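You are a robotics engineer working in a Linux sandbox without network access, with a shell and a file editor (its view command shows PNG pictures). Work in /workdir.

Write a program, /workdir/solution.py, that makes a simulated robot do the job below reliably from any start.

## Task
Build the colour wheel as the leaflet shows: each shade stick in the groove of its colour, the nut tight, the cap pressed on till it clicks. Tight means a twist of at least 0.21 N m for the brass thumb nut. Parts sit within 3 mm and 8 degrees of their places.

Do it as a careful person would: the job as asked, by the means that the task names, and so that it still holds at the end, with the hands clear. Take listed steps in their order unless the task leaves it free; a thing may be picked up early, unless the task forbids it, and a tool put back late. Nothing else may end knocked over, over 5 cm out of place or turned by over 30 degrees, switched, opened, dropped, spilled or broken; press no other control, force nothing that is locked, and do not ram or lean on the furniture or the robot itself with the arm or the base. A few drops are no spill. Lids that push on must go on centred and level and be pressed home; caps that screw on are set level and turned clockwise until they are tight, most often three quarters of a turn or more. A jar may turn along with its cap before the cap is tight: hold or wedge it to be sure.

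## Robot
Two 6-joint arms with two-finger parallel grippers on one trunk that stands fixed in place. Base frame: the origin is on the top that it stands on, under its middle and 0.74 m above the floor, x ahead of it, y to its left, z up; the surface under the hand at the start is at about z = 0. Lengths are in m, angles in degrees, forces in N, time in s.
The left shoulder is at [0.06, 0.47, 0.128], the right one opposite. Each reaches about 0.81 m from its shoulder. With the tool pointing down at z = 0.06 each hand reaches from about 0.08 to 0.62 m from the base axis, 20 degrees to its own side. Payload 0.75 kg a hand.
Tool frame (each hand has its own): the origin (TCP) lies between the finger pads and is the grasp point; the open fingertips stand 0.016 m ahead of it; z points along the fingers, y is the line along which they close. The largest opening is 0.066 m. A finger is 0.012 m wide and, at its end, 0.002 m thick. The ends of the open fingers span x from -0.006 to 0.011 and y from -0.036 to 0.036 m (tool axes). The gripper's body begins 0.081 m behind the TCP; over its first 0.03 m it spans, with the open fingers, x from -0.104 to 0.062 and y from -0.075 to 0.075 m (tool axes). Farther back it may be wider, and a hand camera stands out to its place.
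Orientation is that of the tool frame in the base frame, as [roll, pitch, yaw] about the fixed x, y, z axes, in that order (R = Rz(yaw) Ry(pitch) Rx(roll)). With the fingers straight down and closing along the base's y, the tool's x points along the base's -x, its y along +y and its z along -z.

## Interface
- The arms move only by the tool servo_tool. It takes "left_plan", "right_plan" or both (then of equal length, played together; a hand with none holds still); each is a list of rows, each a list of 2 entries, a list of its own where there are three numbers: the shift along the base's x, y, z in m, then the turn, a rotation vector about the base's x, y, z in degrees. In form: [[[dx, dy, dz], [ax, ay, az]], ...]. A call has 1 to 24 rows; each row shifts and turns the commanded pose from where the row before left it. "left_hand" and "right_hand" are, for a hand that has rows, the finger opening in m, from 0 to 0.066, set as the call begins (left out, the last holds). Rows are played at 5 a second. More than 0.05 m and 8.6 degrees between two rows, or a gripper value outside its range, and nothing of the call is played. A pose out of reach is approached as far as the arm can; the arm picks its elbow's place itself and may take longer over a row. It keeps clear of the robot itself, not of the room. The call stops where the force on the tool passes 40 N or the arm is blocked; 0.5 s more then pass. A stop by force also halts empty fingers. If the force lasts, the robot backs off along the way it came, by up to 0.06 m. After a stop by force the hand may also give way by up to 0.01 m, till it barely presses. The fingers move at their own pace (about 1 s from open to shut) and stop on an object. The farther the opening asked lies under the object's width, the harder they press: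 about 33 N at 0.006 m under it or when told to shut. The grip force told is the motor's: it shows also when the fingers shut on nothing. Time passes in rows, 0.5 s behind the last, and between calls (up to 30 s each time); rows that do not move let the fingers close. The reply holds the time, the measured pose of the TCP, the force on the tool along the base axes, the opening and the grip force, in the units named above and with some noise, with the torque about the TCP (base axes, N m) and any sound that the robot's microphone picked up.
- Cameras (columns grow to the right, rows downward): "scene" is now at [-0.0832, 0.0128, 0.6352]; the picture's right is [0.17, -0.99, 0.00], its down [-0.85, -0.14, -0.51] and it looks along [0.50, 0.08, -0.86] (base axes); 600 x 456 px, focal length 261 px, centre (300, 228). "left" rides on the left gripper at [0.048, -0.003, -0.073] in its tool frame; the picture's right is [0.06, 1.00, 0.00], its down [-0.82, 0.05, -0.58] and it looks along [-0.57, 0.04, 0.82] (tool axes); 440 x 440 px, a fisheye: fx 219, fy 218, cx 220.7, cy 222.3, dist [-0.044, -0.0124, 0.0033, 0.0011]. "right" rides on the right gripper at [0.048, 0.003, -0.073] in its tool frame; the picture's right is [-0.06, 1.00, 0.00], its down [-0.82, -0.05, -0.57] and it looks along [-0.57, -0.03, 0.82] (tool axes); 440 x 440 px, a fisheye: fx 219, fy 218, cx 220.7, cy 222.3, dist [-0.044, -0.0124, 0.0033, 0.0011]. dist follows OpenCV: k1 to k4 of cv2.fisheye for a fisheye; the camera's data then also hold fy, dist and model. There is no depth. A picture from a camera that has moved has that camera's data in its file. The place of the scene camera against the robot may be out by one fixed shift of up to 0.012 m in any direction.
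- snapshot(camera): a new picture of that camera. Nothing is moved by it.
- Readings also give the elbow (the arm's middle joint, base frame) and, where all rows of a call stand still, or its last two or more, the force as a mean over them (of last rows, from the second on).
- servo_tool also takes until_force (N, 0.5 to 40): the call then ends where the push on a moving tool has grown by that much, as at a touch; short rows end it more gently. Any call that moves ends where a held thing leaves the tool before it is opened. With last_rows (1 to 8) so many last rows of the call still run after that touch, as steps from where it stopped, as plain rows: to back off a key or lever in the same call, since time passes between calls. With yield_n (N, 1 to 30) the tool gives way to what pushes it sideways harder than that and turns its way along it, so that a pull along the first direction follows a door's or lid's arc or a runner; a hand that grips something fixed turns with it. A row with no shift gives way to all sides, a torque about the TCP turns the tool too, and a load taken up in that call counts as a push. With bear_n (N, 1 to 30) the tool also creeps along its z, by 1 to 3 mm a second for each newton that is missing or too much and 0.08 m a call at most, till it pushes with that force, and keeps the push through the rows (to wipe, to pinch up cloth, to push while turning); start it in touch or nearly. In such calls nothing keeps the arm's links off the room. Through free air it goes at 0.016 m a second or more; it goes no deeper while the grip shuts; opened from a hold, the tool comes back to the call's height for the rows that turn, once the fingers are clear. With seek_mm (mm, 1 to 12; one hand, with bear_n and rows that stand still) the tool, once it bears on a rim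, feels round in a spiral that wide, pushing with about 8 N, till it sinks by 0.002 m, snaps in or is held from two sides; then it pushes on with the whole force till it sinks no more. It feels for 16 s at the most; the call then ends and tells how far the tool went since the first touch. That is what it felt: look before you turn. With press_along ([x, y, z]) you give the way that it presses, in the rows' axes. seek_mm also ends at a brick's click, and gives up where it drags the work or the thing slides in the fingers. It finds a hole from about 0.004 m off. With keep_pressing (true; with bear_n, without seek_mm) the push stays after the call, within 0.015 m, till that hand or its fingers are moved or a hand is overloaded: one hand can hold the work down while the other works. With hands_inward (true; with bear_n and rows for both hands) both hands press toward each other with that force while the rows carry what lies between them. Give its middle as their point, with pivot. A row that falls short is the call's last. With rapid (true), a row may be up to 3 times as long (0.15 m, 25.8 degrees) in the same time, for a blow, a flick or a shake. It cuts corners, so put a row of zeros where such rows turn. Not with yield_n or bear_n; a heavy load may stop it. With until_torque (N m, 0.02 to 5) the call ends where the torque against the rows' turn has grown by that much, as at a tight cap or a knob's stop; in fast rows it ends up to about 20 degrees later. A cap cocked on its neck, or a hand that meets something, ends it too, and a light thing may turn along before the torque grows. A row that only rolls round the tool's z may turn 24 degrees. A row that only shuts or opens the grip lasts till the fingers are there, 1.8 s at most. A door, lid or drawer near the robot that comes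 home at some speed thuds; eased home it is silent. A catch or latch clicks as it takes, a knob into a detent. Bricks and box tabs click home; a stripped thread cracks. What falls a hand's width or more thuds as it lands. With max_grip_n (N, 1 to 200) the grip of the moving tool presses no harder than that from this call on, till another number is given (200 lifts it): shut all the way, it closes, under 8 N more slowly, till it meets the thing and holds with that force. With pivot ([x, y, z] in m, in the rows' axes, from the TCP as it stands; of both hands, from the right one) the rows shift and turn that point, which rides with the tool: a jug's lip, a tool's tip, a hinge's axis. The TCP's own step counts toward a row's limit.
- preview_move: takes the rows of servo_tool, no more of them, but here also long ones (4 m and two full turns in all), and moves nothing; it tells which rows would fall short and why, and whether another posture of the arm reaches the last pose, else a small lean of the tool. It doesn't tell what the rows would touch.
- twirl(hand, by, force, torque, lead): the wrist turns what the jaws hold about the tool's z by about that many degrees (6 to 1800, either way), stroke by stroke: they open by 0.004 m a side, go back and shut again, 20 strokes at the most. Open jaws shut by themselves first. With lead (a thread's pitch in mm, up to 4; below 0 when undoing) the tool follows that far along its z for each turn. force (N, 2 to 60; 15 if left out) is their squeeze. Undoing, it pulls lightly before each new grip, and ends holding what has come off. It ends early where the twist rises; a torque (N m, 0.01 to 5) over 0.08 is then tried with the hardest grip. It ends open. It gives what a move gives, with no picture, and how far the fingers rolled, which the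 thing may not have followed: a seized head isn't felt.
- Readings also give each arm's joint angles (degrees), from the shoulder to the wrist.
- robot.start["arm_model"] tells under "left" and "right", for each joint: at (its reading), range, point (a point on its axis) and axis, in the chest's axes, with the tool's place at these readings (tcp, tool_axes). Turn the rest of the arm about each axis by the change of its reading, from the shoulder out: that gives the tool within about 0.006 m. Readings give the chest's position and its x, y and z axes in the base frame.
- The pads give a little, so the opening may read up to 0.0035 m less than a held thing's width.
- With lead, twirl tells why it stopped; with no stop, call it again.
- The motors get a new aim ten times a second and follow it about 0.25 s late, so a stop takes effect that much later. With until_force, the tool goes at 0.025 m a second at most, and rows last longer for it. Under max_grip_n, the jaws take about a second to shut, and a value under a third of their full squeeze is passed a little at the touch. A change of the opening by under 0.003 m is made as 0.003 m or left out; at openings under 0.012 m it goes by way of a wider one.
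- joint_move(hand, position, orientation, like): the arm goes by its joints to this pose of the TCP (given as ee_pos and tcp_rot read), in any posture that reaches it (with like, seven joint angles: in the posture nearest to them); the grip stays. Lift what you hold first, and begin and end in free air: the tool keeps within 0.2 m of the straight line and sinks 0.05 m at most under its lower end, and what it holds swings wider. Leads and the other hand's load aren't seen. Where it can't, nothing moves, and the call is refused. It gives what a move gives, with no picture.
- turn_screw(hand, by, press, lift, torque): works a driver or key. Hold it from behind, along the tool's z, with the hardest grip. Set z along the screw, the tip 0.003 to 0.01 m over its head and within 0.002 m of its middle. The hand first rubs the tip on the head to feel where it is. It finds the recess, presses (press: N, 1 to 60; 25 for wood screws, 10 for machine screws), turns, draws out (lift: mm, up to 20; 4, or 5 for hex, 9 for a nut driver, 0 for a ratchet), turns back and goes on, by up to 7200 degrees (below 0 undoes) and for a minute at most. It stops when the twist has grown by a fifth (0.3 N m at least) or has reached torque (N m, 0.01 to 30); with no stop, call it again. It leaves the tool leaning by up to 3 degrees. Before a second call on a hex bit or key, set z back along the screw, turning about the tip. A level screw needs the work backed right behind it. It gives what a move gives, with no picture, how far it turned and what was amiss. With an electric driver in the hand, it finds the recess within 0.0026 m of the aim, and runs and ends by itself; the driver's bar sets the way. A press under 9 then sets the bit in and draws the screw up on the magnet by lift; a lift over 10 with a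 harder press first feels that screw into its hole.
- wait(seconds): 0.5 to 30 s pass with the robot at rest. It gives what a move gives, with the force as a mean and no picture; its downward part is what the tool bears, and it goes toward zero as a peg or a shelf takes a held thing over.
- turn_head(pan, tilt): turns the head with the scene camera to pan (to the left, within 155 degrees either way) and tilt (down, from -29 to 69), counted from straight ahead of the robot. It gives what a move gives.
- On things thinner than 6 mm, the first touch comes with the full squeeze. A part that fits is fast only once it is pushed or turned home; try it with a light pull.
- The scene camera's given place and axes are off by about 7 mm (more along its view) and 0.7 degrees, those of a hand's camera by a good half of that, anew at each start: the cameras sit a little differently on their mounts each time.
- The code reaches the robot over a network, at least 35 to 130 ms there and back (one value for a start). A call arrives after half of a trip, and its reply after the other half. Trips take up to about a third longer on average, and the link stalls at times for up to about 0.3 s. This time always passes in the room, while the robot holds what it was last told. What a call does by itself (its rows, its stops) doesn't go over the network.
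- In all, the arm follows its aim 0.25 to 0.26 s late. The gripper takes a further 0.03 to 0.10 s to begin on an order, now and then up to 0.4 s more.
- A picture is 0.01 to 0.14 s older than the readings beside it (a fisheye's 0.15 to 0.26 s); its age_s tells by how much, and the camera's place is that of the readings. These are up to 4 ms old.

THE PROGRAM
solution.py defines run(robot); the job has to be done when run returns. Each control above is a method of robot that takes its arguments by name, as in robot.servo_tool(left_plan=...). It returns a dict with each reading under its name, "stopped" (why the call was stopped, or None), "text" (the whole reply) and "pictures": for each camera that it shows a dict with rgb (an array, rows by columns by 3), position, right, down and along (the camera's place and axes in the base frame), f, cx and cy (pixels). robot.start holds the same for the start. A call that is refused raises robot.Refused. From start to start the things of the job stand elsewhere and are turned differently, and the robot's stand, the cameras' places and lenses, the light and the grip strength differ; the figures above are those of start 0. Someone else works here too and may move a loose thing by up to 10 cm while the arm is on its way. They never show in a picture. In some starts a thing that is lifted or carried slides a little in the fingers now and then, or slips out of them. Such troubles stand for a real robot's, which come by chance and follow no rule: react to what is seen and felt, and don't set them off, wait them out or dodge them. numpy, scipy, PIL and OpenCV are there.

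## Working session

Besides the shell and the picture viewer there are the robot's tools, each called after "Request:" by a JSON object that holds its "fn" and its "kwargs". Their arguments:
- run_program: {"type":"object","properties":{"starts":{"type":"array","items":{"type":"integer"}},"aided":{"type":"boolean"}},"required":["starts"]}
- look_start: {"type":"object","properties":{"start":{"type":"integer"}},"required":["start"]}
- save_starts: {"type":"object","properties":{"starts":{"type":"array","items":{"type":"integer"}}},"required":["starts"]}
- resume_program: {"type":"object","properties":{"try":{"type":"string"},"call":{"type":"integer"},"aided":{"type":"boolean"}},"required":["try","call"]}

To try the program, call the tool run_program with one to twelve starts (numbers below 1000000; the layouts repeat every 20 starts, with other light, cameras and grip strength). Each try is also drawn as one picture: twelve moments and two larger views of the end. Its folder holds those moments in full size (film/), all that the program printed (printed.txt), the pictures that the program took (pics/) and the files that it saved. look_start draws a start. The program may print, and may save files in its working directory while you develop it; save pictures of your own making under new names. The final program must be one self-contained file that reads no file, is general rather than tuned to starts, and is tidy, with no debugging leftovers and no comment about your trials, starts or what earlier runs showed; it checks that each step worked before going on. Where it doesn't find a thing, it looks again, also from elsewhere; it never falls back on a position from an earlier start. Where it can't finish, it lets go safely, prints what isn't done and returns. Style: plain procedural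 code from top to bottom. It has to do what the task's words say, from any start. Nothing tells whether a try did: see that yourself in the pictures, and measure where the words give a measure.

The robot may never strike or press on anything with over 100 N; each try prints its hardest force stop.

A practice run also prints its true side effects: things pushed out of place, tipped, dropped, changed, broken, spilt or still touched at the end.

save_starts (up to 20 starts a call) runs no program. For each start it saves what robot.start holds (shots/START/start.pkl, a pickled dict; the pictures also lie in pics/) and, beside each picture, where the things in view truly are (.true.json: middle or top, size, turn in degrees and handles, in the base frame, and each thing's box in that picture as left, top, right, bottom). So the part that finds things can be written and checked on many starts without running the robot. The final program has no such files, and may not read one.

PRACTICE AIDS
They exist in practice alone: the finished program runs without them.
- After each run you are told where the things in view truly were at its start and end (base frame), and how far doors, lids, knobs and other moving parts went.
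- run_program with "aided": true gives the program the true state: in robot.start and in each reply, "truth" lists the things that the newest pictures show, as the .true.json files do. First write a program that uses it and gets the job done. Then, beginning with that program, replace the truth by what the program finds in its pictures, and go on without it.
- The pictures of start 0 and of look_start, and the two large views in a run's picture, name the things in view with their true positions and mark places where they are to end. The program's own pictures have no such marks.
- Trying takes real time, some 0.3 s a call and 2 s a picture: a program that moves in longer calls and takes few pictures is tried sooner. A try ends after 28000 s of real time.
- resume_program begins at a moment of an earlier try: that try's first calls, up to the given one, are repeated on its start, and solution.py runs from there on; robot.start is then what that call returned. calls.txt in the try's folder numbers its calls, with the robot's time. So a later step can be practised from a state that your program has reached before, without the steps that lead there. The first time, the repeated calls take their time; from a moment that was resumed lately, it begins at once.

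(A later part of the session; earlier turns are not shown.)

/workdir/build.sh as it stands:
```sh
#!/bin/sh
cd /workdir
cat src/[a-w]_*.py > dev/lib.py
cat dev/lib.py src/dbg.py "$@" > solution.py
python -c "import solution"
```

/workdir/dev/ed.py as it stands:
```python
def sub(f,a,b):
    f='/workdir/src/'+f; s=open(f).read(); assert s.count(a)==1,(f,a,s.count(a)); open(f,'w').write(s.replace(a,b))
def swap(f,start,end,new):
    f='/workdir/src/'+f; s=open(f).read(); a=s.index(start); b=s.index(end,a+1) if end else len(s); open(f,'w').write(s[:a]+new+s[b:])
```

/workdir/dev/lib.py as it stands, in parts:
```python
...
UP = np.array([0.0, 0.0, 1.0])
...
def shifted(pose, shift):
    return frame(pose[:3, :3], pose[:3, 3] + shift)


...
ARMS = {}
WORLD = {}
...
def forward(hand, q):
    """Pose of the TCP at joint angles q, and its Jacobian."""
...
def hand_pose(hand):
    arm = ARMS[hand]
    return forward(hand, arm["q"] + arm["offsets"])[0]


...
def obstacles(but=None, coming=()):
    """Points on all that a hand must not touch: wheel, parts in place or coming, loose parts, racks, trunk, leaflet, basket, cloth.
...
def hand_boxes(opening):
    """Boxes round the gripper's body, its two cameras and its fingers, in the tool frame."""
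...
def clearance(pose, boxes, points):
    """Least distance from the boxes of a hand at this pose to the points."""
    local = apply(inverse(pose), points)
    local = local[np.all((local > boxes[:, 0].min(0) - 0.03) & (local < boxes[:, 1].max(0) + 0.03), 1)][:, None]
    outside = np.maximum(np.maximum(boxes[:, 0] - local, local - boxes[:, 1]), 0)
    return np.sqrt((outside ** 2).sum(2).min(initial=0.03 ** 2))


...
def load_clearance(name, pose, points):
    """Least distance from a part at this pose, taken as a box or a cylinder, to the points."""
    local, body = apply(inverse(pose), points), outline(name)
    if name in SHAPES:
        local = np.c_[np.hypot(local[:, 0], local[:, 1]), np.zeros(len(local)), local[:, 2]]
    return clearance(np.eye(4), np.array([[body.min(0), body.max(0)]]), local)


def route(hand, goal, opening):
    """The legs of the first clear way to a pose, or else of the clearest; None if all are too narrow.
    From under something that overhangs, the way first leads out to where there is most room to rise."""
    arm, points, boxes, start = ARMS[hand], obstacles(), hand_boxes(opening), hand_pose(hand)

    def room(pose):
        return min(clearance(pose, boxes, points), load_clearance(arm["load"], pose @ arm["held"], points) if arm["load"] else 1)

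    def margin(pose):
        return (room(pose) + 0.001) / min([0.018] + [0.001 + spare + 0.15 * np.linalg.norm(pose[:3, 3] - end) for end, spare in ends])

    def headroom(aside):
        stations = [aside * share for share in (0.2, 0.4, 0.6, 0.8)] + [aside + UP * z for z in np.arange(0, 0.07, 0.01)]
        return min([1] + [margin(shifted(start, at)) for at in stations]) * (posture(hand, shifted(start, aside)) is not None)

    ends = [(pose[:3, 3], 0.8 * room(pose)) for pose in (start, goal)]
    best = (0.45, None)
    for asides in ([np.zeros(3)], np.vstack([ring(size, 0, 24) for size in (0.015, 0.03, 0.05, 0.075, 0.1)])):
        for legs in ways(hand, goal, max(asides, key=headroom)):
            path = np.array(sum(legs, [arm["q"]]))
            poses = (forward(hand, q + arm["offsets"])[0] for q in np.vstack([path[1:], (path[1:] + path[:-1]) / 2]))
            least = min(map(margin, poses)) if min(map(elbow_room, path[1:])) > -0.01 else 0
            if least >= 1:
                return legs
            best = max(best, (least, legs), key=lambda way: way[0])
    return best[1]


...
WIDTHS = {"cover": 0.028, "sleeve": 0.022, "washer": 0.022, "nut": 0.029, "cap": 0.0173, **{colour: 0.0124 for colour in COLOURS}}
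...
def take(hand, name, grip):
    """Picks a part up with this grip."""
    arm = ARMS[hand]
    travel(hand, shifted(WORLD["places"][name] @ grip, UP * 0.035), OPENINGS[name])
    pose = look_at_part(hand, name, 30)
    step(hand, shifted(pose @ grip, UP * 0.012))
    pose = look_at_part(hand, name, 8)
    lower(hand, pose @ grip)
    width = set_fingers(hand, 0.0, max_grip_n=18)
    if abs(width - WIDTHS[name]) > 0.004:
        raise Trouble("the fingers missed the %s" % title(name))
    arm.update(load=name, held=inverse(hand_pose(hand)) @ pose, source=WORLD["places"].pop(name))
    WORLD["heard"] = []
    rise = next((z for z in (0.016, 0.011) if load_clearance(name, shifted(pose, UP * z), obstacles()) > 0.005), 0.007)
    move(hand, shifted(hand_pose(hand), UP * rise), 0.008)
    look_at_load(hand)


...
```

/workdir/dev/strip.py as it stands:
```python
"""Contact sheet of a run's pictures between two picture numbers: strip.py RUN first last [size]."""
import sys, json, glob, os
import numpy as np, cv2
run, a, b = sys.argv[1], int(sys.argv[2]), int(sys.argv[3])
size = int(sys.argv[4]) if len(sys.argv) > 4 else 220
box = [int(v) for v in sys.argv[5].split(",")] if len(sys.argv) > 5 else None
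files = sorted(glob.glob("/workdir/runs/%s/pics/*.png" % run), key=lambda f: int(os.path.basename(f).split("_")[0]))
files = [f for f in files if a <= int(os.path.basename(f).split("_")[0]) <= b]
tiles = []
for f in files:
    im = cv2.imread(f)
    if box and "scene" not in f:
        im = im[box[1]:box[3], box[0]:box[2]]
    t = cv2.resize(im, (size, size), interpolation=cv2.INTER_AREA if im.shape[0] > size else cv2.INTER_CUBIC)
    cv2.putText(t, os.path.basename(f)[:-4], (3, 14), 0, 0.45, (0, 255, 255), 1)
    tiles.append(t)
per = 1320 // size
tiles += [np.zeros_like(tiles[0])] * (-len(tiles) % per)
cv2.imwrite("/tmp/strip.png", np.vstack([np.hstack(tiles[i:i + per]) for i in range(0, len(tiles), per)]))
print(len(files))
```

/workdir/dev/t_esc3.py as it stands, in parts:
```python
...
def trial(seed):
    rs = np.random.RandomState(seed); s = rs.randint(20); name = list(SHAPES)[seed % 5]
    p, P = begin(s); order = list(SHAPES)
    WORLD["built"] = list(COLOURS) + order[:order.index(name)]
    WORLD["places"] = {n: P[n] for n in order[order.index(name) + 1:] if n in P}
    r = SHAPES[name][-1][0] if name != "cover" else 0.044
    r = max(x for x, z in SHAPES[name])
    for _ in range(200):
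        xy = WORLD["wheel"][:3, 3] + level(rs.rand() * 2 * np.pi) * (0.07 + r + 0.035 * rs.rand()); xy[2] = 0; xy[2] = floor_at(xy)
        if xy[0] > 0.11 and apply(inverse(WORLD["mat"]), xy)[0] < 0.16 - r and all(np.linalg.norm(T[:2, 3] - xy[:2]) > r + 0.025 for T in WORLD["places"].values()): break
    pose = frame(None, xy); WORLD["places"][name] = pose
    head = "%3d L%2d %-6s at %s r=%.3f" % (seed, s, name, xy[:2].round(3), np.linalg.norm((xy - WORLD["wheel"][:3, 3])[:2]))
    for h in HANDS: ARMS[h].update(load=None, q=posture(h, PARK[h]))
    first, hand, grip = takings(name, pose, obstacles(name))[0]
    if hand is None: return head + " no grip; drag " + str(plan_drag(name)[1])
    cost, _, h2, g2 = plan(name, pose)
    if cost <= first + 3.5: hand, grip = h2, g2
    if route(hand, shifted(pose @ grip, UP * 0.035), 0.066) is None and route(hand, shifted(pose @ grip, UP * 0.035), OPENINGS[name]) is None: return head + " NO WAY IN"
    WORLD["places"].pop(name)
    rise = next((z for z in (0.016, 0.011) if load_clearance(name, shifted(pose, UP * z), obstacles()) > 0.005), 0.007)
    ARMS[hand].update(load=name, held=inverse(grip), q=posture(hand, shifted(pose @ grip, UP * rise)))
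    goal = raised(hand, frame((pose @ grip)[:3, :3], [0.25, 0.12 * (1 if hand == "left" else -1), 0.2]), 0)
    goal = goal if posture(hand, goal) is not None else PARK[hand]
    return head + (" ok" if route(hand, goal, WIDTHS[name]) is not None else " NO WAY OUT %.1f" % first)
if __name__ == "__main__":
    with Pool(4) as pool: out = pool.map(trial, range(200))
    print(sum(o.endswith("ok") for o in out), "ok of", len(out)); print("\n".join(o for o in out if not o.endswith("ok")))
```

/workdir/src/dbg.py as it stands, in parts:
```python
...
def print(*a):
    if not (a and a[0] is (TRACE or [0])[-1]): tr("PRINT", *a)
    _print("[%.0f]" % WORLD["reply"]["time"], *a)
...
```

```bash
cd /workdir; for r in runs/06[12]_*; do echo "$r: $(ls $r/pics | grep scene.png | sort -n | tr '\n' ' ' | sed 's/_scene.png//g')"; done; ls runs/040_start101 runs/041_start112; for r in runs/039_* runs/04[01]_*; do echo "$r: $(grep -h Trouble $r/printed.txt | cut -c1-70 | tr '\n' '|')  $(grep -h 'INSPECT.*False' $r/trace.txt 2>/dev/null | awk '{print $1,$3}' | head -4 | tr '\n' ' ')"; done
```

```text
runs/061_start200: 000 008 057 472 
runs/061_start203: 000 008 056 
runs/061_start206: 000 008 057 475 624 
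runs/061_start209: 000 008 056 496 
runs/061_start212: 000 008 056 511 630 
runs/061_start217: 000 008 057 456 
runs/062_start321: 000 008 056 494 
runs/062_start342: 000 008 056 479 792 796 
runs/062_start364: 000 008 056 459 468 
runs/062_start385: 000 008 056 519 646 
runs/062_start407: 000 008 055 550 615 619 757 761 897 901 
runs/062_start428: 000 008 056 485 
runs/062_start451: 000 008 055 439 445 
runs/040_start101:
calls.txt
film.png
mark_black.pkl
mark_blue.pkl
mark_brown.pkl
mark_cap.pkl
mark_cover.pkl
mark_green.pkl
mark_grey.pkl
mark_nut.pkl
mark_orange.pkl
mark_pink.pkl
mark_purple.pkl
mark_ready.pkl
mark_red.pkl
mark_sleeve.pkl
mark_teal.pkl
mark_washer.pkl
mark_white.pkl
mark_yellow.pkl
printed.txt
solution.py
trace.txt

runs/041_start112:
calls.txt
film.png
mark_black.pkl
mark_blue.pkl
mark_brown.pkl
mark_cap.pkl
mark_cover.pkl
mark_green.pkl
mark_grey.pkl
mark_nut.pkl
mark_orange.pkl
mark_pink.pkl
mark_purple.pkl
mark_ready.pkl
mark_red.pkl
mark_sleeve.pkl
mark_teal.pkl
mark_washer.pkl
mark_white.pkl
mark_yellow.pkl
printed.txt
solution.py
trace.txt
runs/039_start100:   
runs/039_start102:   
runs/039_start105: [316] Trouble with the teal stick: the teal stick is not where it was.|[620] Trouble with the white stick: the white stick is not where it wa|[651] Trouble with the white stick: no hand can bring the white stick |[694] Trouble with the white stick: no hand can bring the white stick |[741] Trouble with the white stick: no hand can bring the white stick |[791] Trouble with the white stick: no hand can bring the white stick |[839] Trouble with the white stick: the white stick is not where it wa|[870] Trouble with the white stick: no hand can bring the white stick |[932] Trouble with the white stick: the white stick is not where it wa|  [672] white [720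] white [768] white [896] white 
runs/039_start108: [671] Trouble with the sleeve: the sleeve is not seen in its place.|  
runs/039_start111: [936] Trouble with the nut: the nut is not on the post.|[1152] Trouble with the cap: the cap does not go on.|  [640] sleeve 
runs/039_start114: [544] Trouble with the white stick: the white stick is not where it wa|  
runs/040_start101:   [980] cap 
runs/040_start103: [596] Trouble with the cover: the left hand finds no clear way.|[598] Trouble with the cover: the left hand finds no clear way.|[603] Trouble with the cover: the left hand finds no clear way.|[612] Trouble with the cover: the left hand finds no clear way.|[622] Trouble with the cover: the left hand finds no clear way.|[706] Trouble with the cover: stopped (left hand): the force on the to|[714] Trouble with the cover: no hand gets a view.|[718] Trouble with the cover: no hand gets a view.|  
runs/040_start104: [556] Trouble with the white stick: the white stick is not seen in its|  
runs/040_start106: [632] Trouble with the cover: stopped (left hand): the force on the to|  
runs/040_start107:   
runs/040_start109: [805] Trouble with the sleeve: the sleeve is not seen in its place.|  
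runs/040_start110:   
runs/040_start131:   [637] sleeve 
runs/041_start112:   
runs/041_start113: [751] Trouble with the washer: the washer is not seen in its place.|  
runs/041_start115: [693] Trouble with the washer: a pose is out of the right arm's reach.|[1056] Trouble with the nut: stopped in row 3 (right hand): the held t|[1113] Trouble with the nut: stopped (left hand): the held thing left |[1170] Trouble with the nut: stopped (left hand): the held thing left |  
runs/041_start116:   
runs/041_start117: [717] Trouble with the washer: the washer is not in the fingers as it |[750] Trouble with the nut: stopped in row 6 (left hand): the held thi|[786] Trouble with the nut: stopped in row 6 (left hand): the held thi|[921] Trouble with the nut: the nut is not on the post.|[967] Trouble with the nut: the nut is not on the post.|[1172] Trouble with the nut: stopped in row 4 (right hand): the force |[1390] Trouble with the nut: the nut is not to be found.|[1436] Trouble with the nut: the nut is not on the post.|[1484] Trouble with the nut: the nut is not on the post.|  [811] nut [819] nut [988] nut [995] nut 
runs/041_start118: [716] Trouble with the washer: the washer is not seen in its place.|  [729] washer [739] washer [745] washer [753] washer 
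runs/041_start119: [697] Trouble with the cover: the cover is not seen in its place.|[1113] Trouble with the nut: stopped (right hand): the held thing left|  
runs/041_start123:   
runs/041_start125:   
```

```bash
cd /workdir && for s in 040_start103:cover 040_start101:cap 039_start111:sleeve 040_start131:sleeve 040_start106:cover 039_start114:white 039_start105:teal 039_start105:white; do r=${s%:*}; n=${s#*:}; echo "== $s $(grep READY runs/$r/trace.txt | cut -c1-70)"; grep -h "INSPECT $n\|see $n" runs/$r/trace.txt | sed 's/  */ /g' | cut -c1-130 | head -5; done; python3 dev/strip.py 062_start342 780 815 264
```

```text
== 040_start103:cover [87] READY call 51 [278.5 -23.2  48.4] [  0.1   0.1 175.9] 17
[582] INSPECT cover [325. 127.5 8. ] [0. 0. 0.] True
[588] see cover [-0. -0. -0.2] [ 0.1 -0. -0. ] at [323.9 125.8 9.6] [ 0.1 -0. 0. ] share 0.69
[590] see cover [ 0.4 0. -0.3] [-0.2 -0.1 0. ] at [324.3 125.8 9.3] [-0.2 -0.1 0. ] share 0.74
[596] see cover [-0.3 -0.3 -0.3] [-0.3 -0.2 0. ] at [323.7 125.6 24.5] [-0.4 -0.2 0. ] share 0.67
[636] see cover [ 0. 0. -0.1] [-0.2 0.1 -0. ] at [310.3 139.9 32.7] [-0.3 -0. -0. ] share 0.72
== 040_start101:cap [82] READY call 51 [364.4  -1.5  48.4] [ 0.  -0.1  0.6] 17
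[980] INSPECT cap [191.5 162. 0. ] [0. 0. 0.] False
[992] INSPECT cap [199. 213. 0.] [0. 0. 0.] True
[995] see cap [0.1 0.5 1.1] [0. 0. 0.] at [200.1 213.5 0.4] [0. 0. 0.] share 0.93
[997] see cap [ 0.3 -0.2 -0.1] [-0.1 -0. 0. ] at [200.4 213.3 0.3] [-0.1 -0. 0. ] share 1.00
[1002] see cap [-0.1 0.3 1. ] [ 0.5 -0.8 -0. ] at [200.3 213.3 16.4] [ 0.5 -0.8 -0.1] share 0.93
== 039_start111:sleeve [85] READY call 51 [182.  -10.4  46.8] [ -4.7   1.1 102. ] 17
[640] INSPECT sleeve [404.5 -28.5 8. ] [0. 0. 0.] False
[651] INSPECT sleeve [377.5 39. 8. ] [0. 0. 0.] True
[654] see sleeve [-0.1 -0.1 0.5] [-0. -0.3 0. ] at [380.2 37.9 10. ] [-0. -0.3 -0. ] share 0.97
[656] see sleeve [-0.2 0.1 -0.2] [ 0.2 -0.5 -0. ] at [380. 38. 9.8] [ 0.2 -0.5 -0. ] share 0.92
[662] see sleeve [-0.1 -0.1 0.2] [ 0.3 -0.2 -0. ] at [379.4 39.1 24.1] [ 0.2 -0.3 0. ] share 0.85
== 040_start131:sleeve [85] READY call 51 [182.8  -9.7  46.8] [ -4.8   1.  102. ] 17
[637] INSPECT sleeve [410.5 -25.5 8. ] [0. 0. 0.] False
[649] INSPECT sleeve [ 412. -114. 8.] [0. 0. 0.] True
[652] see sleeve [ 0.3 0.1 -0.5] [-0.1 -0.3 0. ] at [ 406. -116.1 10.7] [-0.1 -0.3 0. ] share 0.98
[654] see sleeve [-0.2 0. 0.2] [ 0.1 -0.3 -0. ] at [ 405.7 -116.1 10.8] [ 0.1 -0.3 -0. ] share 0.96
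[660] see sleeve [-0. 0.5 0.1] [0.2 0.2 0. ] at [ 406.6 -114.6 27.4] [ 0.4 -0. -0. ] share 0.89
== 040_start106:cover [85] READY call 51 [269.1 -52.4  48.1] [-0.1 -0.1 -0.2] 17
[584] INSPECT cover [346. 93. 8.] [0. 0. 0.] True
[592] see cover [ 0. -0. -0.6] [-0.1 -0.2 0. ] at [340.4 93.9 8.9] [-0.1 -0.2 0. ] share 0.73
[594] see cover [-0. 0.1 -0.1] [-0.3 -0.2 0. ] at [340.4 94. 8.9] [-0.3 -0.2 0. ] share 0.77
[600] see cover [-0.3 -0.5 0.1] [-0.5 -0.2 0. ] at [340.7 93.1 24.4] [-0.5 -0.2 0. ] share 0.73
[612] see cover [ 0.3 0.3 -0.1] [-1.5 1.1 -0. ] at [225.6 -11.7 149.6] [ -2.2 1.5 179.6] share 0.54
== 039_start114:white [82] READY call 51 [333.1 -10.7  46.3] [-0.4  0.3 12.1] 17
[73] see white [13.8 0.9 -1.4] [ 0.6 -2.3 -0.1] at [ 338.9 -184.8 18.6] [ 0.6 -2.3 -90.1]
[544] see white None at None
[556] see white [ 0.4 -0. 2.2] [ 0. -0.5 0. ] at [356.5 12.3 48.9] [ 0.2 -0.1 42.1]
[572] see white [-6.5 4.5 5.8] [-0.6 -1.9 -5.5] at [291.6 216.3 15.3] [-0.6 -1.9 90.5]
[572] INSPECT white [293.4 215.2 20. ] [ 0. 0. 96.] True
== 039_start105:teal [85] READY call 51 [373.1 -57.2  49.1] [-0.1 -0.3 -1. ] 17
[75] see teal [-2. 0.2 1.3] [-0.6 0.5 -0.8] at [ 346.2 -251. 21.3] [ -0.6 0.5 -90.8]
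[85] see teal [-1.5 1.5 0.5] [-1.3 -0.9 -0.1] at [484.5 159.5 20.5] [-1.3 -0.9 89.9]
[283] see teal [1. 1.5 0.5] [-0.1 0.2 -1. ] at [483. 160.5 21. ] [-1.4 -0.8 89. ]
[285] see teal [-0.3 0.2 0.4] [-0.4 -1.1 -0.1] at [482.8 160.2 21.4] [-0.4 -1.1 88.9]
[291] see teal [ 0.4 0.7 -0. ] [ 0.2 -1.2 0.3] at [483.4 160.1 39.9] [ 0.1 -1.1 89.1]
== 039_start105:white [85] READY call 51 [373.1 -57.2  49.1] [-0.1 -0.3 -1. ] 17
[75] see white [15.7 0.5 1.8] [ 0.4 -2.1 -1. ] at [ 390.5 -242.7 21.8] [ 0.4 -2.1 -91. ]
[620] see white None at None
[633] see white None at None
[651] see white None at None
[651] see white [6.8 0.8 5.7] [ 0.1 -0.8 -2.4] at [528.4 131.4 15.2] [ 0.1 -0.8 -26.4]
11
```

View /tmp/strip.png

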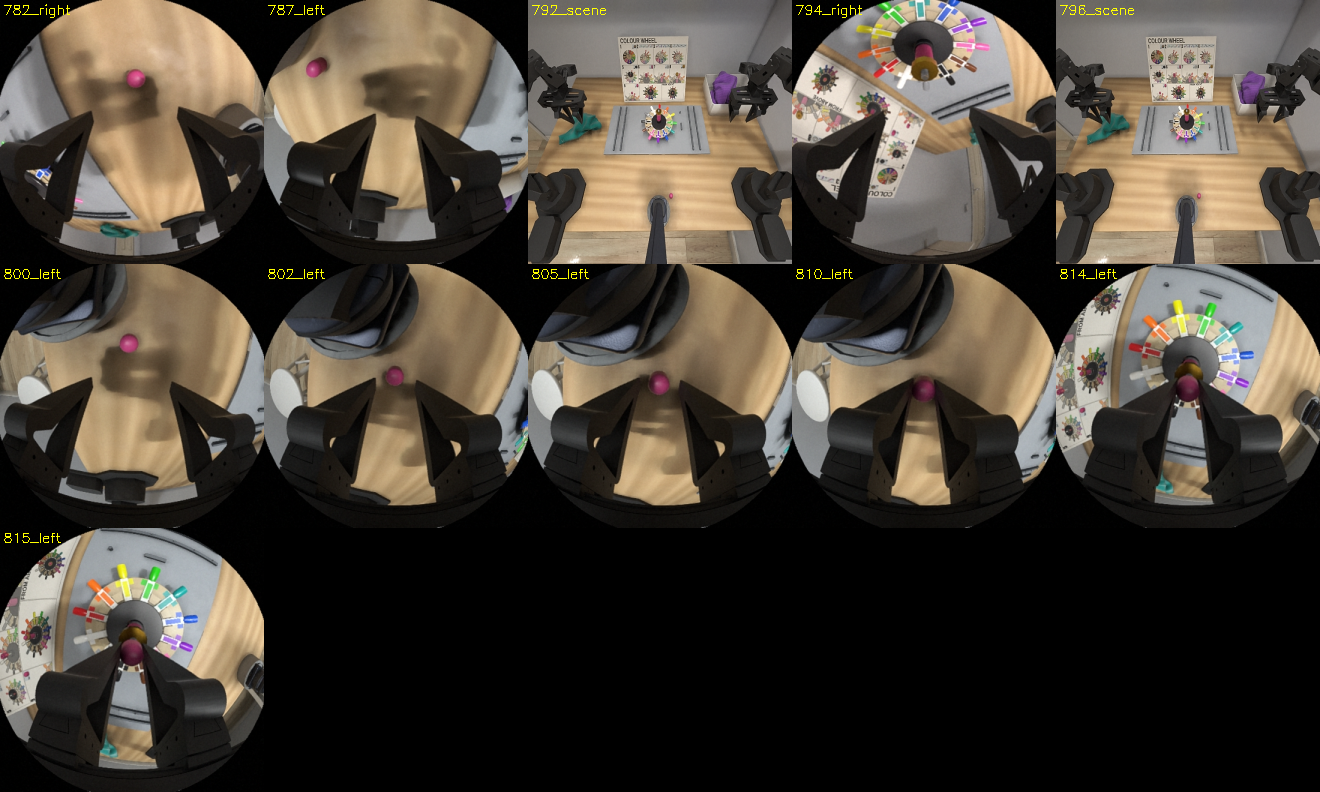

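```bash
cd /workdir/dev && python3 - <<'EOF'
from ed import *
sub("k_sticks.py", "(0.016, 0.011) if load_clearance(name, shifted(pose, UP * z), obstacles()) > 0.005), 0.007)", "(0.016, 0.011, 0.006) if load_clearance(name, shifted(pose, UP * z), obstacles()) > 0.005), 0.002)")
EOF
cd /workdir && cat src/[a-w]_*.py > dev/lib.py && cd dev && sed -i 's/(0.016, 0.011) if load_clearance(name, shifted(pose, UP \* z), obstacles()) > 0.005), 0.007)/(0.016, 0.011, 0.006) if load_clearance(name, shifted(pose, UP * z), obstacles()) > 0.005), 0.002)/; s/range(200))/[6,11,36,41,56,76,90,91,106,111,116,119,136,141,148,156,159,165,166,181,182,196])/; s/Pool(4)/Pool(2)/' t_esc3.py && OMP_NUM_THREADS=1 python3 t_esc3.py
```

```text
10 ok of 22
 36 L 5 sleeve at [0.46 0.  ] r=0.106 NO WAY OUT 3.6
 90 L18 cover  at [0.32 0.07] r=0.125 NO WAY OUT 0.1
 91 L18 sleeve at [ 0.35 -0.04] r=0.098 NO WAY OUT 4.6
106 L14 sleeve at [ 0.3 -0.1] r=0.098 NO WAY OUT 2.9
119 L 2 cap    at [0.42 0.09] r=0.111 NO WAY OUT 1.2
136 L 9 sleeve at [0.42 0.02] r=0.088 NO WAY OUT 7.6
141 L17 sleeve at [ 0.23 -0.01] r=0.083 NO WAY OUT 13.8
148 L19 nut    at [0.32 0.04] r=0.107 NO WAY OUT 0.4
156 L12 sleeve at [ 0.45 -0.05] r=0.096 NO WAY OUT 5.8
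159 L11 cap    at [0.2  0.08] r=0.088 NO WAY OUT 10.8
165 L 0 cover  at [ 0.43 -0.01] r=0.116 NO WAY OUT 3.2
182 L 8 washer at [0.23 0.04] r=0.096 NO WAY OUT 9.8
```

```bash
cd /workdir/dev && cat > t_esc4.py <<'EOF'
import t_esc3
from t_esc3 import *
import dev.lib as L
def ps(T): return (T[:3,3]*1e3).round(0), Rotation.from_matrix(T[:3,:3]).as_euler('xyz',True).round(0)
_ways = L.ways
def ways(hand, goal, aside):
    arm = ARMS[hand]; pts = obstacles(); name = arm["load"]
    all_ = list(_ways(hand, goal, aside))
    if name:
        print("  aside", (aside * 1e3).round(0), len(all_), hand, ps(hand_pose(hand)))
        for legs in all_[10:11]:
            Ts = [forward(hand, q)[0] for q in sum(legs, [arm["q"]])]
            print("    ", " ".join("%d/%d" % (1e3 * clearance(T, hand_boxes(WIDTHS[name]), pts), 1e3 * load_clearance(name, T @ arm["held"], pts)) for T in Ts), [len(l) for l in legs])
    return all_
L.ways = ways
for s in (90, 119, 148, 36, 165): print(trial(s))
EOF
python3 t_esc4.py
```

```text
  aside [0. 0. 0.] 38 right (array([320.,  71.,  44.]), array([-180.,   10., -105.]))
     10/8 16/0 29/16 30/30 30/30 30/30 30/18 25/5 22/13 30/22 30/30 30/30 [4, 7, 0]
  aside [50.  0.  0.] 38 right (array([320.,  71.,  44.]), array([-180.,   10., -105.]))
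     10/8 9/7 8/7 9/7 10/7 11/7 13/8 17/10 22/14 25/9 26/7 28/5 30/5 30/13 30/22 30/30 30/30 30/30 30/30 30/30 30/30 30/30 30/12 30/13 30/22 30/30 30/30 [19, 7, 0]
 90 L18 cover  at [0.32 0.07] r=0.125 NO WAY OUT 0.1
  aside [0. 0. 0.] 38 left (array([420.,  94.,  42.]), array([180.,  10.,  60.]))
     1/5 3/0 26/23 30/30 30/30 30/30 30/30 30/30 30/30 30/30 30/30 30/30 [4, 7, 0]
  aside [43. 25.  0.] 38 left (array([420.,  94.,  42.]), array([180.,  10.,  60.]))
     1/5 0/5 3/9 7/14 13/20 18/26 23/30 29/30 30/30 30/30 30/30 30/30 30/30 30/30 30/30 30/30 30/30 30/30 30/30 30/30 30/30 30/30 30/30 30/30 30/30 30/30 30/30 [18, 8, 0]
119 L 2 cap    at [0.42 0.09] r=0.111 NO WAY OUT 1.2
  aside [0. 0. 0.] 38 right (array([321.,  42.,  42.]), array([ 180.,    0., -120.]))
     6/10 7/0 27/22 30/30 30/30 30/30 28/23 18/15 28/26 30/30 30/30 [4, 6, 0]
  aside [11. 11.  0.] 38 right (array([321.,  42.,  42.]), array([ 180.,    0., -120.]))
     6/10 5/10 4/10 5/10 5/1 5/0 5/1 13/10 21/19 30/28 30/30 30/30 30/30 30/30 30/30 30/30 28/23 18/15 28/26 30/30 30/30 [14, 6, 0]
148 L19 nut    at [0.32 0.04] r=0.107 NO WAY OUT 0.4
  aside [0. 0. 0.] 37 right (array([456.,   4.,  36.]), array([ 180.,   10., -150.]))
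     2/3 4/0 21/11 30/30 30/30 30/30 18/14 11/0 24/14 30/30 30/30 30/30 30/30 [4, 8, 0]
  aside [14. -4.  0.] 37 right (array([456.,   4.,  36.]), array([ 180.,   10., -150.]))
     2/3 4/2 0/2 0/3 0/0 0/0 0/0 8/0 17/8 26/17 30/26 30/30 30/30 30/30 30/30 30/30 20/20 9/0 22/13 30/30 30/30 30/30 30/30 [14, 8, 0]
 36 L 5 sleeve at [0.46 0.  ] r=0.106 NO WAY OUT 3.6
  aside [0. 0. 0.] 37 left (array([434., -14.,  44.]), array([-180.,   10.,  150.]))
     3/7 8/0 26/16 30/30 30/30 30/30 30/19 30/11 30/16 30/30 30/30 30/30 30/30 [4, 8, 0]
  aside [15.  0.  0.] 37 left (array([434., -14.,  44.]), array([-180.,   10.,  150.]))
     3/7 8/7 11/6 8/1 12/0 13/0 15/0 19/6 27/16 30/25 30/30 30/30 30/30 30/30 30/30 30/28 30/18 30/19 30/30 30/30 30/30 30/30 [13, 8, 0]
165 L 0 cover  at [ 0.43 -0.01] r=0.116 NO WAY OUT 3.2
```

```bash
cd /workdir/dev && python3 - <<'EOF'
from ed import *
sub("g_way.py", "    best = (0.45, None)\n", '    best = (max(0.2, 0.45 - 0.15 * WORLD["attempt"]), None)\n')
EOF
cd /workdir && cat src/[a-w]_*.py > dev/lib.py && cd dev && sed -i 's/^    goal = raised/    WORLD["attempt"] = 2\n    goal = raised/' t_esc3.py && OMP_NUM_THREADS=1 python3 t_esc3.py; cd /workdir && ./build.sh && python3 -m pyflakes dev/lib.py 2>&1 | head
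```

```text
18 ok of 22
 36 L 5 sleeve at [0.46 0.  ] r=0.106 NO WAY OUT 3.6
141 L17 sleeve at [ 0.23 -0.01] r=0.083 NO WAY OUT 13.8
148 L19 nut    at [0.32 0.04] r=0.107 NO WAY OUT 0.4
165 L 0 cover  at [ 0.43 -0.01] r=0.116 NO WAY OUT 3.2
python3.13: No module named pyflakes
```

Request:
{"fn": "run_program", "kwargs": {"starts": [364,407], "aided": false}}

```text
start 364: the program ran to its end; ended at 995 s after 727 calls; force stops 0; side effects: none; picture: runs/064_start364/film.png
truly, at the start (base frame, m): wheel stand middle [0.234, 0.044, 0.071], turned -4.0 degrees; red shade stick middle [0.337, 0.25, 0.019], turned 90.0 degrees; orange shade stick middle [0.381, -0.23, 0.019], turned -90.0 degrees; yellow shade stick middle [0.205, 0.25, 0.019], turned 90.0 degrees; green shade stick middle [0.249, -0.23, 0.019], turned -90.0 degrees; teal shade stick middle [0.425, 0.25, 0.019], turned 90.0 degrees; blue shade stick middle [0.293, -0.23, 0.019], turned -90.0 degrees; purple shade stick middle [0.249, 0.25, 0.019], turned 90.0 degrees; pink shade stick middle [0.425, -0.23, 0.019], turned -90.0 degrees; brown shade stick middle [0.205, -0.23, 0.019], turned -90.0 degrees; black shade stick middle [0.381, 0.25, 0.019], turned 90.0 degrees; grey shade stick middle [0.337, -0.23, 0.019], turned -90.0 degrees; white shade stick middle [0.293, 0.25, 0.019], turned 90.0 degrees; black wheel cover middle [0.408, 0.134, 0.019], turned -20.0 degrees; pink grip sleeve middle [0.429, 0.037, 0.026], turned -41.0 degrees; wide washer middle [0.315, -0.14, 0.017], turned -90.0 degrees
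truly, at the end (base frame, m): wheel stand middle [0.223, 0.065, 0.071], turned -4.0 degrees; red shade stick middle [0.228, 0.131, 0.048], turned 86.0 degrees; orange shade stick middle [0.261, 0.119, 0.048], turned 55.0 degrees; yellow shade stick middle [0.283, 0.093, 0.048], turned 25.0 degrees; green shade stick middle [0.289, 0.059, 0.048], turned -5.0 degrees; teal shade stick middle [0.279, 0.028, 0.048], turned -34.0 degrees; blue shade stick middle [0.268, 0.026, 0.052], turned -17.0 degrees; purple shade stick middle [0.219, -0.002, 0.048], turned -94.0 degrees; pink shade stick middle [0.186, 0.01, 0.048], turned -124.0 degrees; brown shade stick middle [0.164, 0.036, 0.048], turned -153.0 degrees; black shade stick middle [0.157, 0.07, 0.048], turned 176.0 degrees; grey shade stick middle [0.169, 0.102, 0.048], turned 146.0 degrees; white shade stick middle [0.195, 0.124, 0.048], turned 115.0 degrees; black wheel cover middle [0.223, 0.065, 0.06], turned -45.0 degrees; pink grip sleeve middle [0.223, 0.065, 0.089], turned -54.0 degrees; brass thumb nut middle [0.223, 0.065, 0.116], turned -141.0 degrees
[946] The nut took a twist of 0.35 N m.
[988] The wheel is built: the sticks lie in their grooves, the nut is tight and the cap has clicked.

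start 407: the program ran to its end; ended at 1032 s after 747 calls; force stops 0; side effects: none; picture: runs/064_start407/film.png
truly, at the start (base frame, m): wheel stand middle [0.193, 0.003, 0.071], turned 75.0 degrees; red shade stick middle [0.337, 0.25, 0.019], turned 90.0 degrees; orange shade stick middle [0.381, -0.229, 0.019], turned -90.0 degrees; yellow shade stick middle [0.205, 0.25, 0.019], turned 90.0 degrees; green shade stick middle [0.249, -0.229, 0.019], turned -90.0 degrees; teal shade stick middle [0.425, 0.25, 0.019], turned 90.0 degrees; blue shade stick middle [0.293, -0.229, 0.019], turned -90.0 degrees; purple shade stick middle [0.249, 0.25, 0.019], turned 90.0 degrees; pink shade stick middle [0.425, -0.229, 0.019], turned -90.0 degrees; brown shade stick middle [0.205, -0.229, 0.019], turned -90.0 degrees; black shade stick middle [0.381, 0.25, 0.019], turned 90.0 degrees; grey shade stick middle [0.337, -0.229, 0.019], turned -90.0 degrees; white shade stick middle [0.293, 0.25, 0.019], turned 90.0 degrees; black wheel cover middle [0.392, 0.061, 0.019], turned 30.0 degrees; pink grip sleeve middle [0.361, -0.095, 0.026], turned 68.0 degrees; wide washer middle [0.315, -0.14, 0.017], turned -90.0 degrees
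truly, at the end (base frame, m): wheel stand middle [0.189, 0.001, 0.071], turned 67.0 degrees; red shade stick middle [0.128, 0.028, 0.048], turned 157.0 degrees; orange shade stick middle [0.15, 0.055, 0.048], turned 127.0 degrees; yellow shade stick middle [0.182, 0.067, 0.048], turned 97.0 degrees; green shade stick middle [0.216, 0.062, 0.048], turned 67.0 degrees; teal shade stick middle [0.243, 0.041, 0.048], turned 37.0 degrees; blue shade stick middle [0.255, 0.008, 0.048], turned 7.0 degrees; purple shade stick middle [0.249, -0.025, 0.048], turned -23.0 degrees; pink shade stick middle [0.228, -0.053, 0.048], turned -54.0 degrees; brown shade stick middle [0.196, -0.065, 0.048], turned -84.0 degrees; black shade stick middle [0.162, -0.059, 0.048], turned -113.0 degrees; grey shade stick middle [0.136, -0.038, 0.048], turned -143.0 degrees; white shade stick middle [0.123, -0.006, 0.048], turned -173.0 degrees; black wheel cover middle [0.189, 0.002, 0.059], turned -53.0 degrees; pink grip sleeve middle [0.189, 0.002, 0.088], turned 64.0 degrees; wide washer middle [0.189, 0.001, 0.107], turned -36.0 degrees
[524] Trouble with the cover: the cover is not where it was.
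[989] The nut took a twist of 0.38 N m.
[1026] The wheel is built: the sticks lie in their grooves, the nut is tight and the cap has clicked.
```

```bash
cd /workdir && grep -n "BUILT\|INSPECT\|PRINT\|READY\|   !" runs/064_start364/trace.txt | cut -c1-170 | head -60; grep -n "wheel \[" runs/064_start364/trace.txt | sed 's/  */ /g' | awk -F'[][]' '{split($4,a," "); if (a[1]*a[1]+a[2]*a[2]>9) print}' | cut -c1-120 | head
```

```text
116:[78] READY call 51 [239.   40.9  48.5] [ 0.1 -0.  86.2] 17
149:[100] BUILT red call 74
216:[166] BUILT orange call 121
249:[190] BUILT yellow call 144
283:[218] BUILT green call 168
317:[248] BUILT teal call 193
353:[280] BUILT blue call 221
387:[313] BUILT purple call 247
421:[351] BUILT pink call 274
456:[395] BUILT brown call 305
491:[431] BUILT black call 331
531:[479] BUILT grey call 370
566:[515] BUILT white call 395
601:[536] BUILT blue call 405
630:[546]   INSPECT cover [413.5 129.    8. ] [0. 0. 0.] True
672:[586] BUILT cover call 447
676:[591]   INSPECT sleeve [436.  33.   8.] [0. 0. 0.] True
718:[628] BUILT sleeve call 487
723:[636]   INSPECT washer [ 322. -144.    8.] [0. 0. 0.] True
763:[673] BUILT washer call 528
768:[684]   INSPECT nut [293.5 171.    8. ] [0. 0. 0.] True
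874:[896]    ! stopped in row 18 (left hand): the torque grew by the amount asked; the commanded pose is now the measured one ['stopped in row 18 (left hand): the torque 
931:[946] PRINT The nut took a twist of 0.35 N m.
932:[946] BUILT nut call 688
937:[952]   INSPECT cap [ 271.  -112.5    8. ] [0. 0. 0.] True
968:[985]    ! None ['heard: snap']
976:[988] BUILT cap call 724
977:[988] PRINT The wheel is built: the sticks lie in their grooves, the nut is tight and the cap has clicked.
6:[13] wheel [ 7.7 -18.6 -4.9] [ 0.5 -1.6 6.6] 340
10:[15] wheel [-3. 7.6 2.1] [ 1.8 -1.1 5. ] 338
14:[18] wheel [-1.5 3.6 -2.2] [ 0.2 0. -0. ] 294
43:[39] wheel [-11.3 15.1 1.5] [ 2.6 -0.1 1.1] 321
47:[42] wheel [ 0.1 -3.9 1.6] [-0.7 0.1 -0.8] 344
693:[607] wheel [ 2.9 2.6 -0.1] [0. 0.1 0.2] 11
694:[607] wheel [21.1 13.2 0. ] [ 0.2 -0.2 0.1] 133
```

View /workdir/runs/064_start364/film.png

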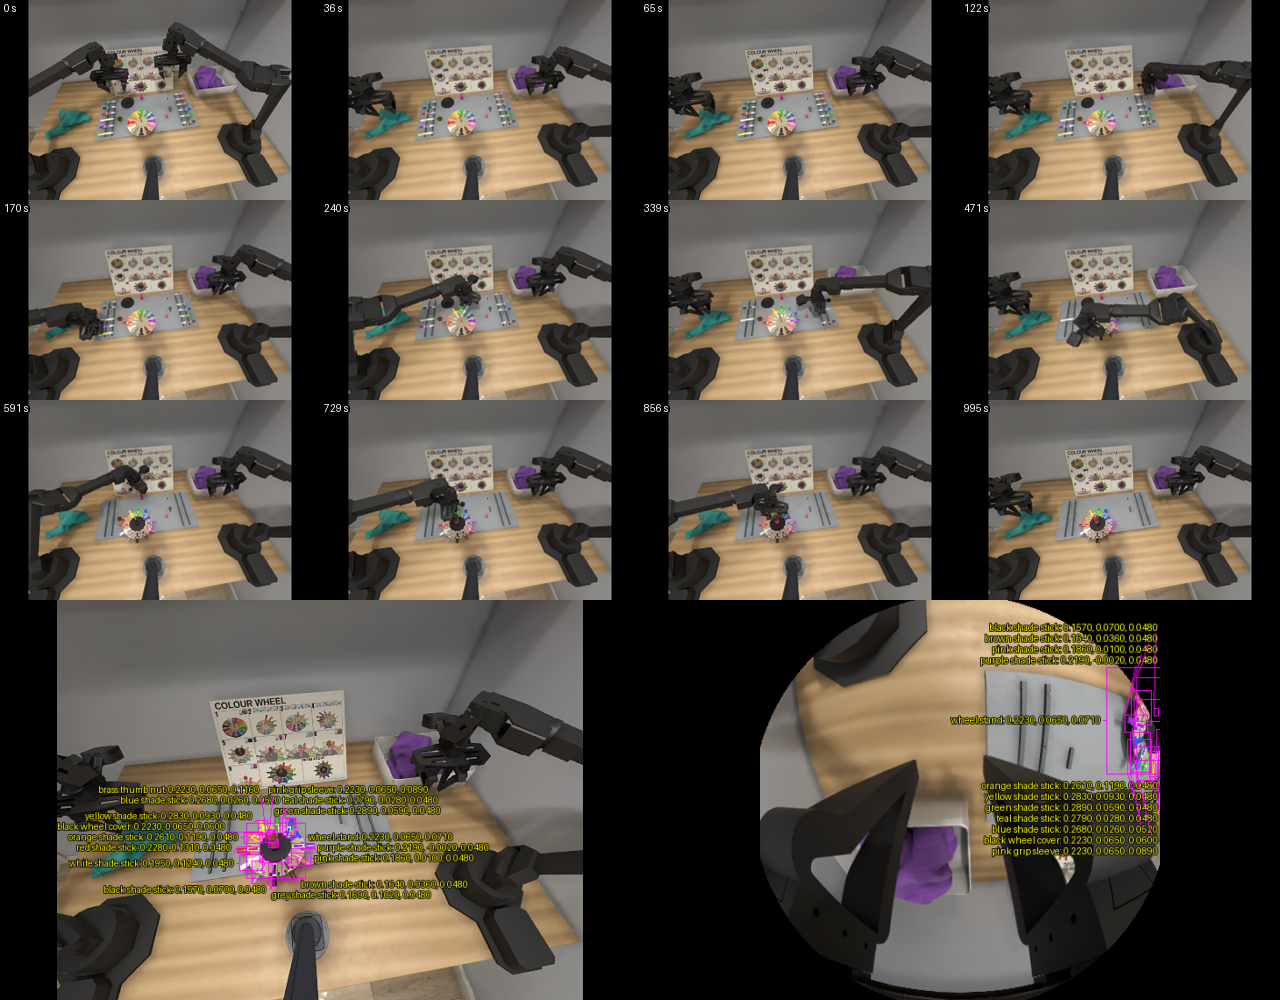

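```bash
cd /workdir && sed -n 668,698p runs/064_start364/trace.txt | sed 's/  */ /g' | cut -c1-200; ls runs/064_start364/pics | grep png | sort -n | awk -F_ '$1>480 && $1<530' | tr '\n' ' '; python3 dev/strip.py 064_start364 488 522 330
```

```text
[586] wheel [ 0.2 -0.8 0.6] [-0.7 0.8 0.3] 112
[586] wheel [ 0.2 -0.8 0.6] [-0.8 0.8 0.3] 110
[586] see cover [ 0. -0. 0.5] [-0.4 1. -0. ] at [239. 40.9 50.1] [-0.3 0.9 86.3] share 0.59
[586] misplaced cover [0.02 0.51 1.07 0. ]
[586] BUILT cover call 447
[591] travel left [448.3 28.2 83.5] [180. 15. 130.7] err [ 1. -1.2 0.5] [-0.1 -0.2 -0. ] F [ 14. -15.5 0. ]
[591] look 123 left call 449
[591] anyhow sleeve [434.1 33.2 8.4] [ 0. -0. -0.] 1.0 True
[591] INSPECT sleeve [436. 33. 8.] [0. 0. 0.] True
[591] PLAN sleeve 0.4 0.0 left [ 0.3 -0.5 26.2] [180. 10. 120.]
[594] travel left [434.4 32.7 69.6] [180. 10. 120.] err [ 1.2 0.3 -1. ] [ 0. -0. 0.] F [-12.4 13.8 -1.4]
[594] look 124 left call 451
[594] see sleeve [-0.2 0.2 0.5] [ 0. -0.1 -0. ] at [433.9 33.4 8.9] [ 0. -0.1 -0. ] share 0.96
[596] step err [ 0.2 -0.8 0.9] [0.1 0.1 0. ] F [ 1. -3. 4.2]
[596] look 125 left call 454
[596] see sleeve [ 0.3 -0.3 -0. ] [ 0.1 -0.1 -0. ] at [434.2 33.1 8.9] [ 0.1 -0.1 -0. ] share 0.91
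[598] step err [-0.1 -0.5 0.4] [0.1 0.1 0. ] F [ 0.8 -1. 3.7]
[599] fingers 0.0 0.02 16.3
[601] look 126 left call 459
[601] see sleeve [-0.6 -0.1 -0.1] [0. 0.4 0. ] at [434.9 31.6 26.1] [-0.3 0.1 -0.1] share 0.93
[601] held [ 2.8 -0.1 22.6] [-171.5 -5.1 119.7] in seat [ 3.5 -196.1 -45.1] [ -0.3 0. -86.4]
[607] travel left [238.7 41.7 172.8] [179.9 9.7 116.3] err [-0.9 -0.3 0.3] [-0. -0. -0.1] F [ 6.9 -13.7 1.7]
[607] look 127 left call 463
[607] see sleeve [ 0.3 -0.2 -0.2] [-0.1 -0.3 0. ] at [240.3 40.9 149.6] [-0. -0.2 -3.6] share 0.92
[607] held [ 2.6 0.1 22.8] [-171.7 -4.8 119.7] in seat [ 0.2 -1.1 78. ] [ -0.1 -0.3 -89.9]
[607] wheel [ 2.9 2.6 -0.1] [0. 0.1 0.2] 11
[607] wheel [21.1 13.2 0. ] [ 0.2 -0.2 0.1] 133
[607] look 128 left call 464
[607] see sleeve [-0.1 0. 0.1] [-0.1 0.1 -0. ] at [240.2 40.9 149.7] [-0.1 -0.1 -3.6] share 0.90
[607] held [ 2.6 -0. 22.7] [-171.7 -4.9 119.7] in seat [-20.9 -14.1 78.2] [ -0.2 -0.2 -90. ]
[609] step err [ 0.7 -0.5 0.7] [-0.2 0. 0.1] F [ 4.9 -9.7 0.2]
492_left.png 495_left.png 497_left.png 500_left.png 505_left.png 509_left.png 510_left.png 517_left.png 520_left.png 9
```

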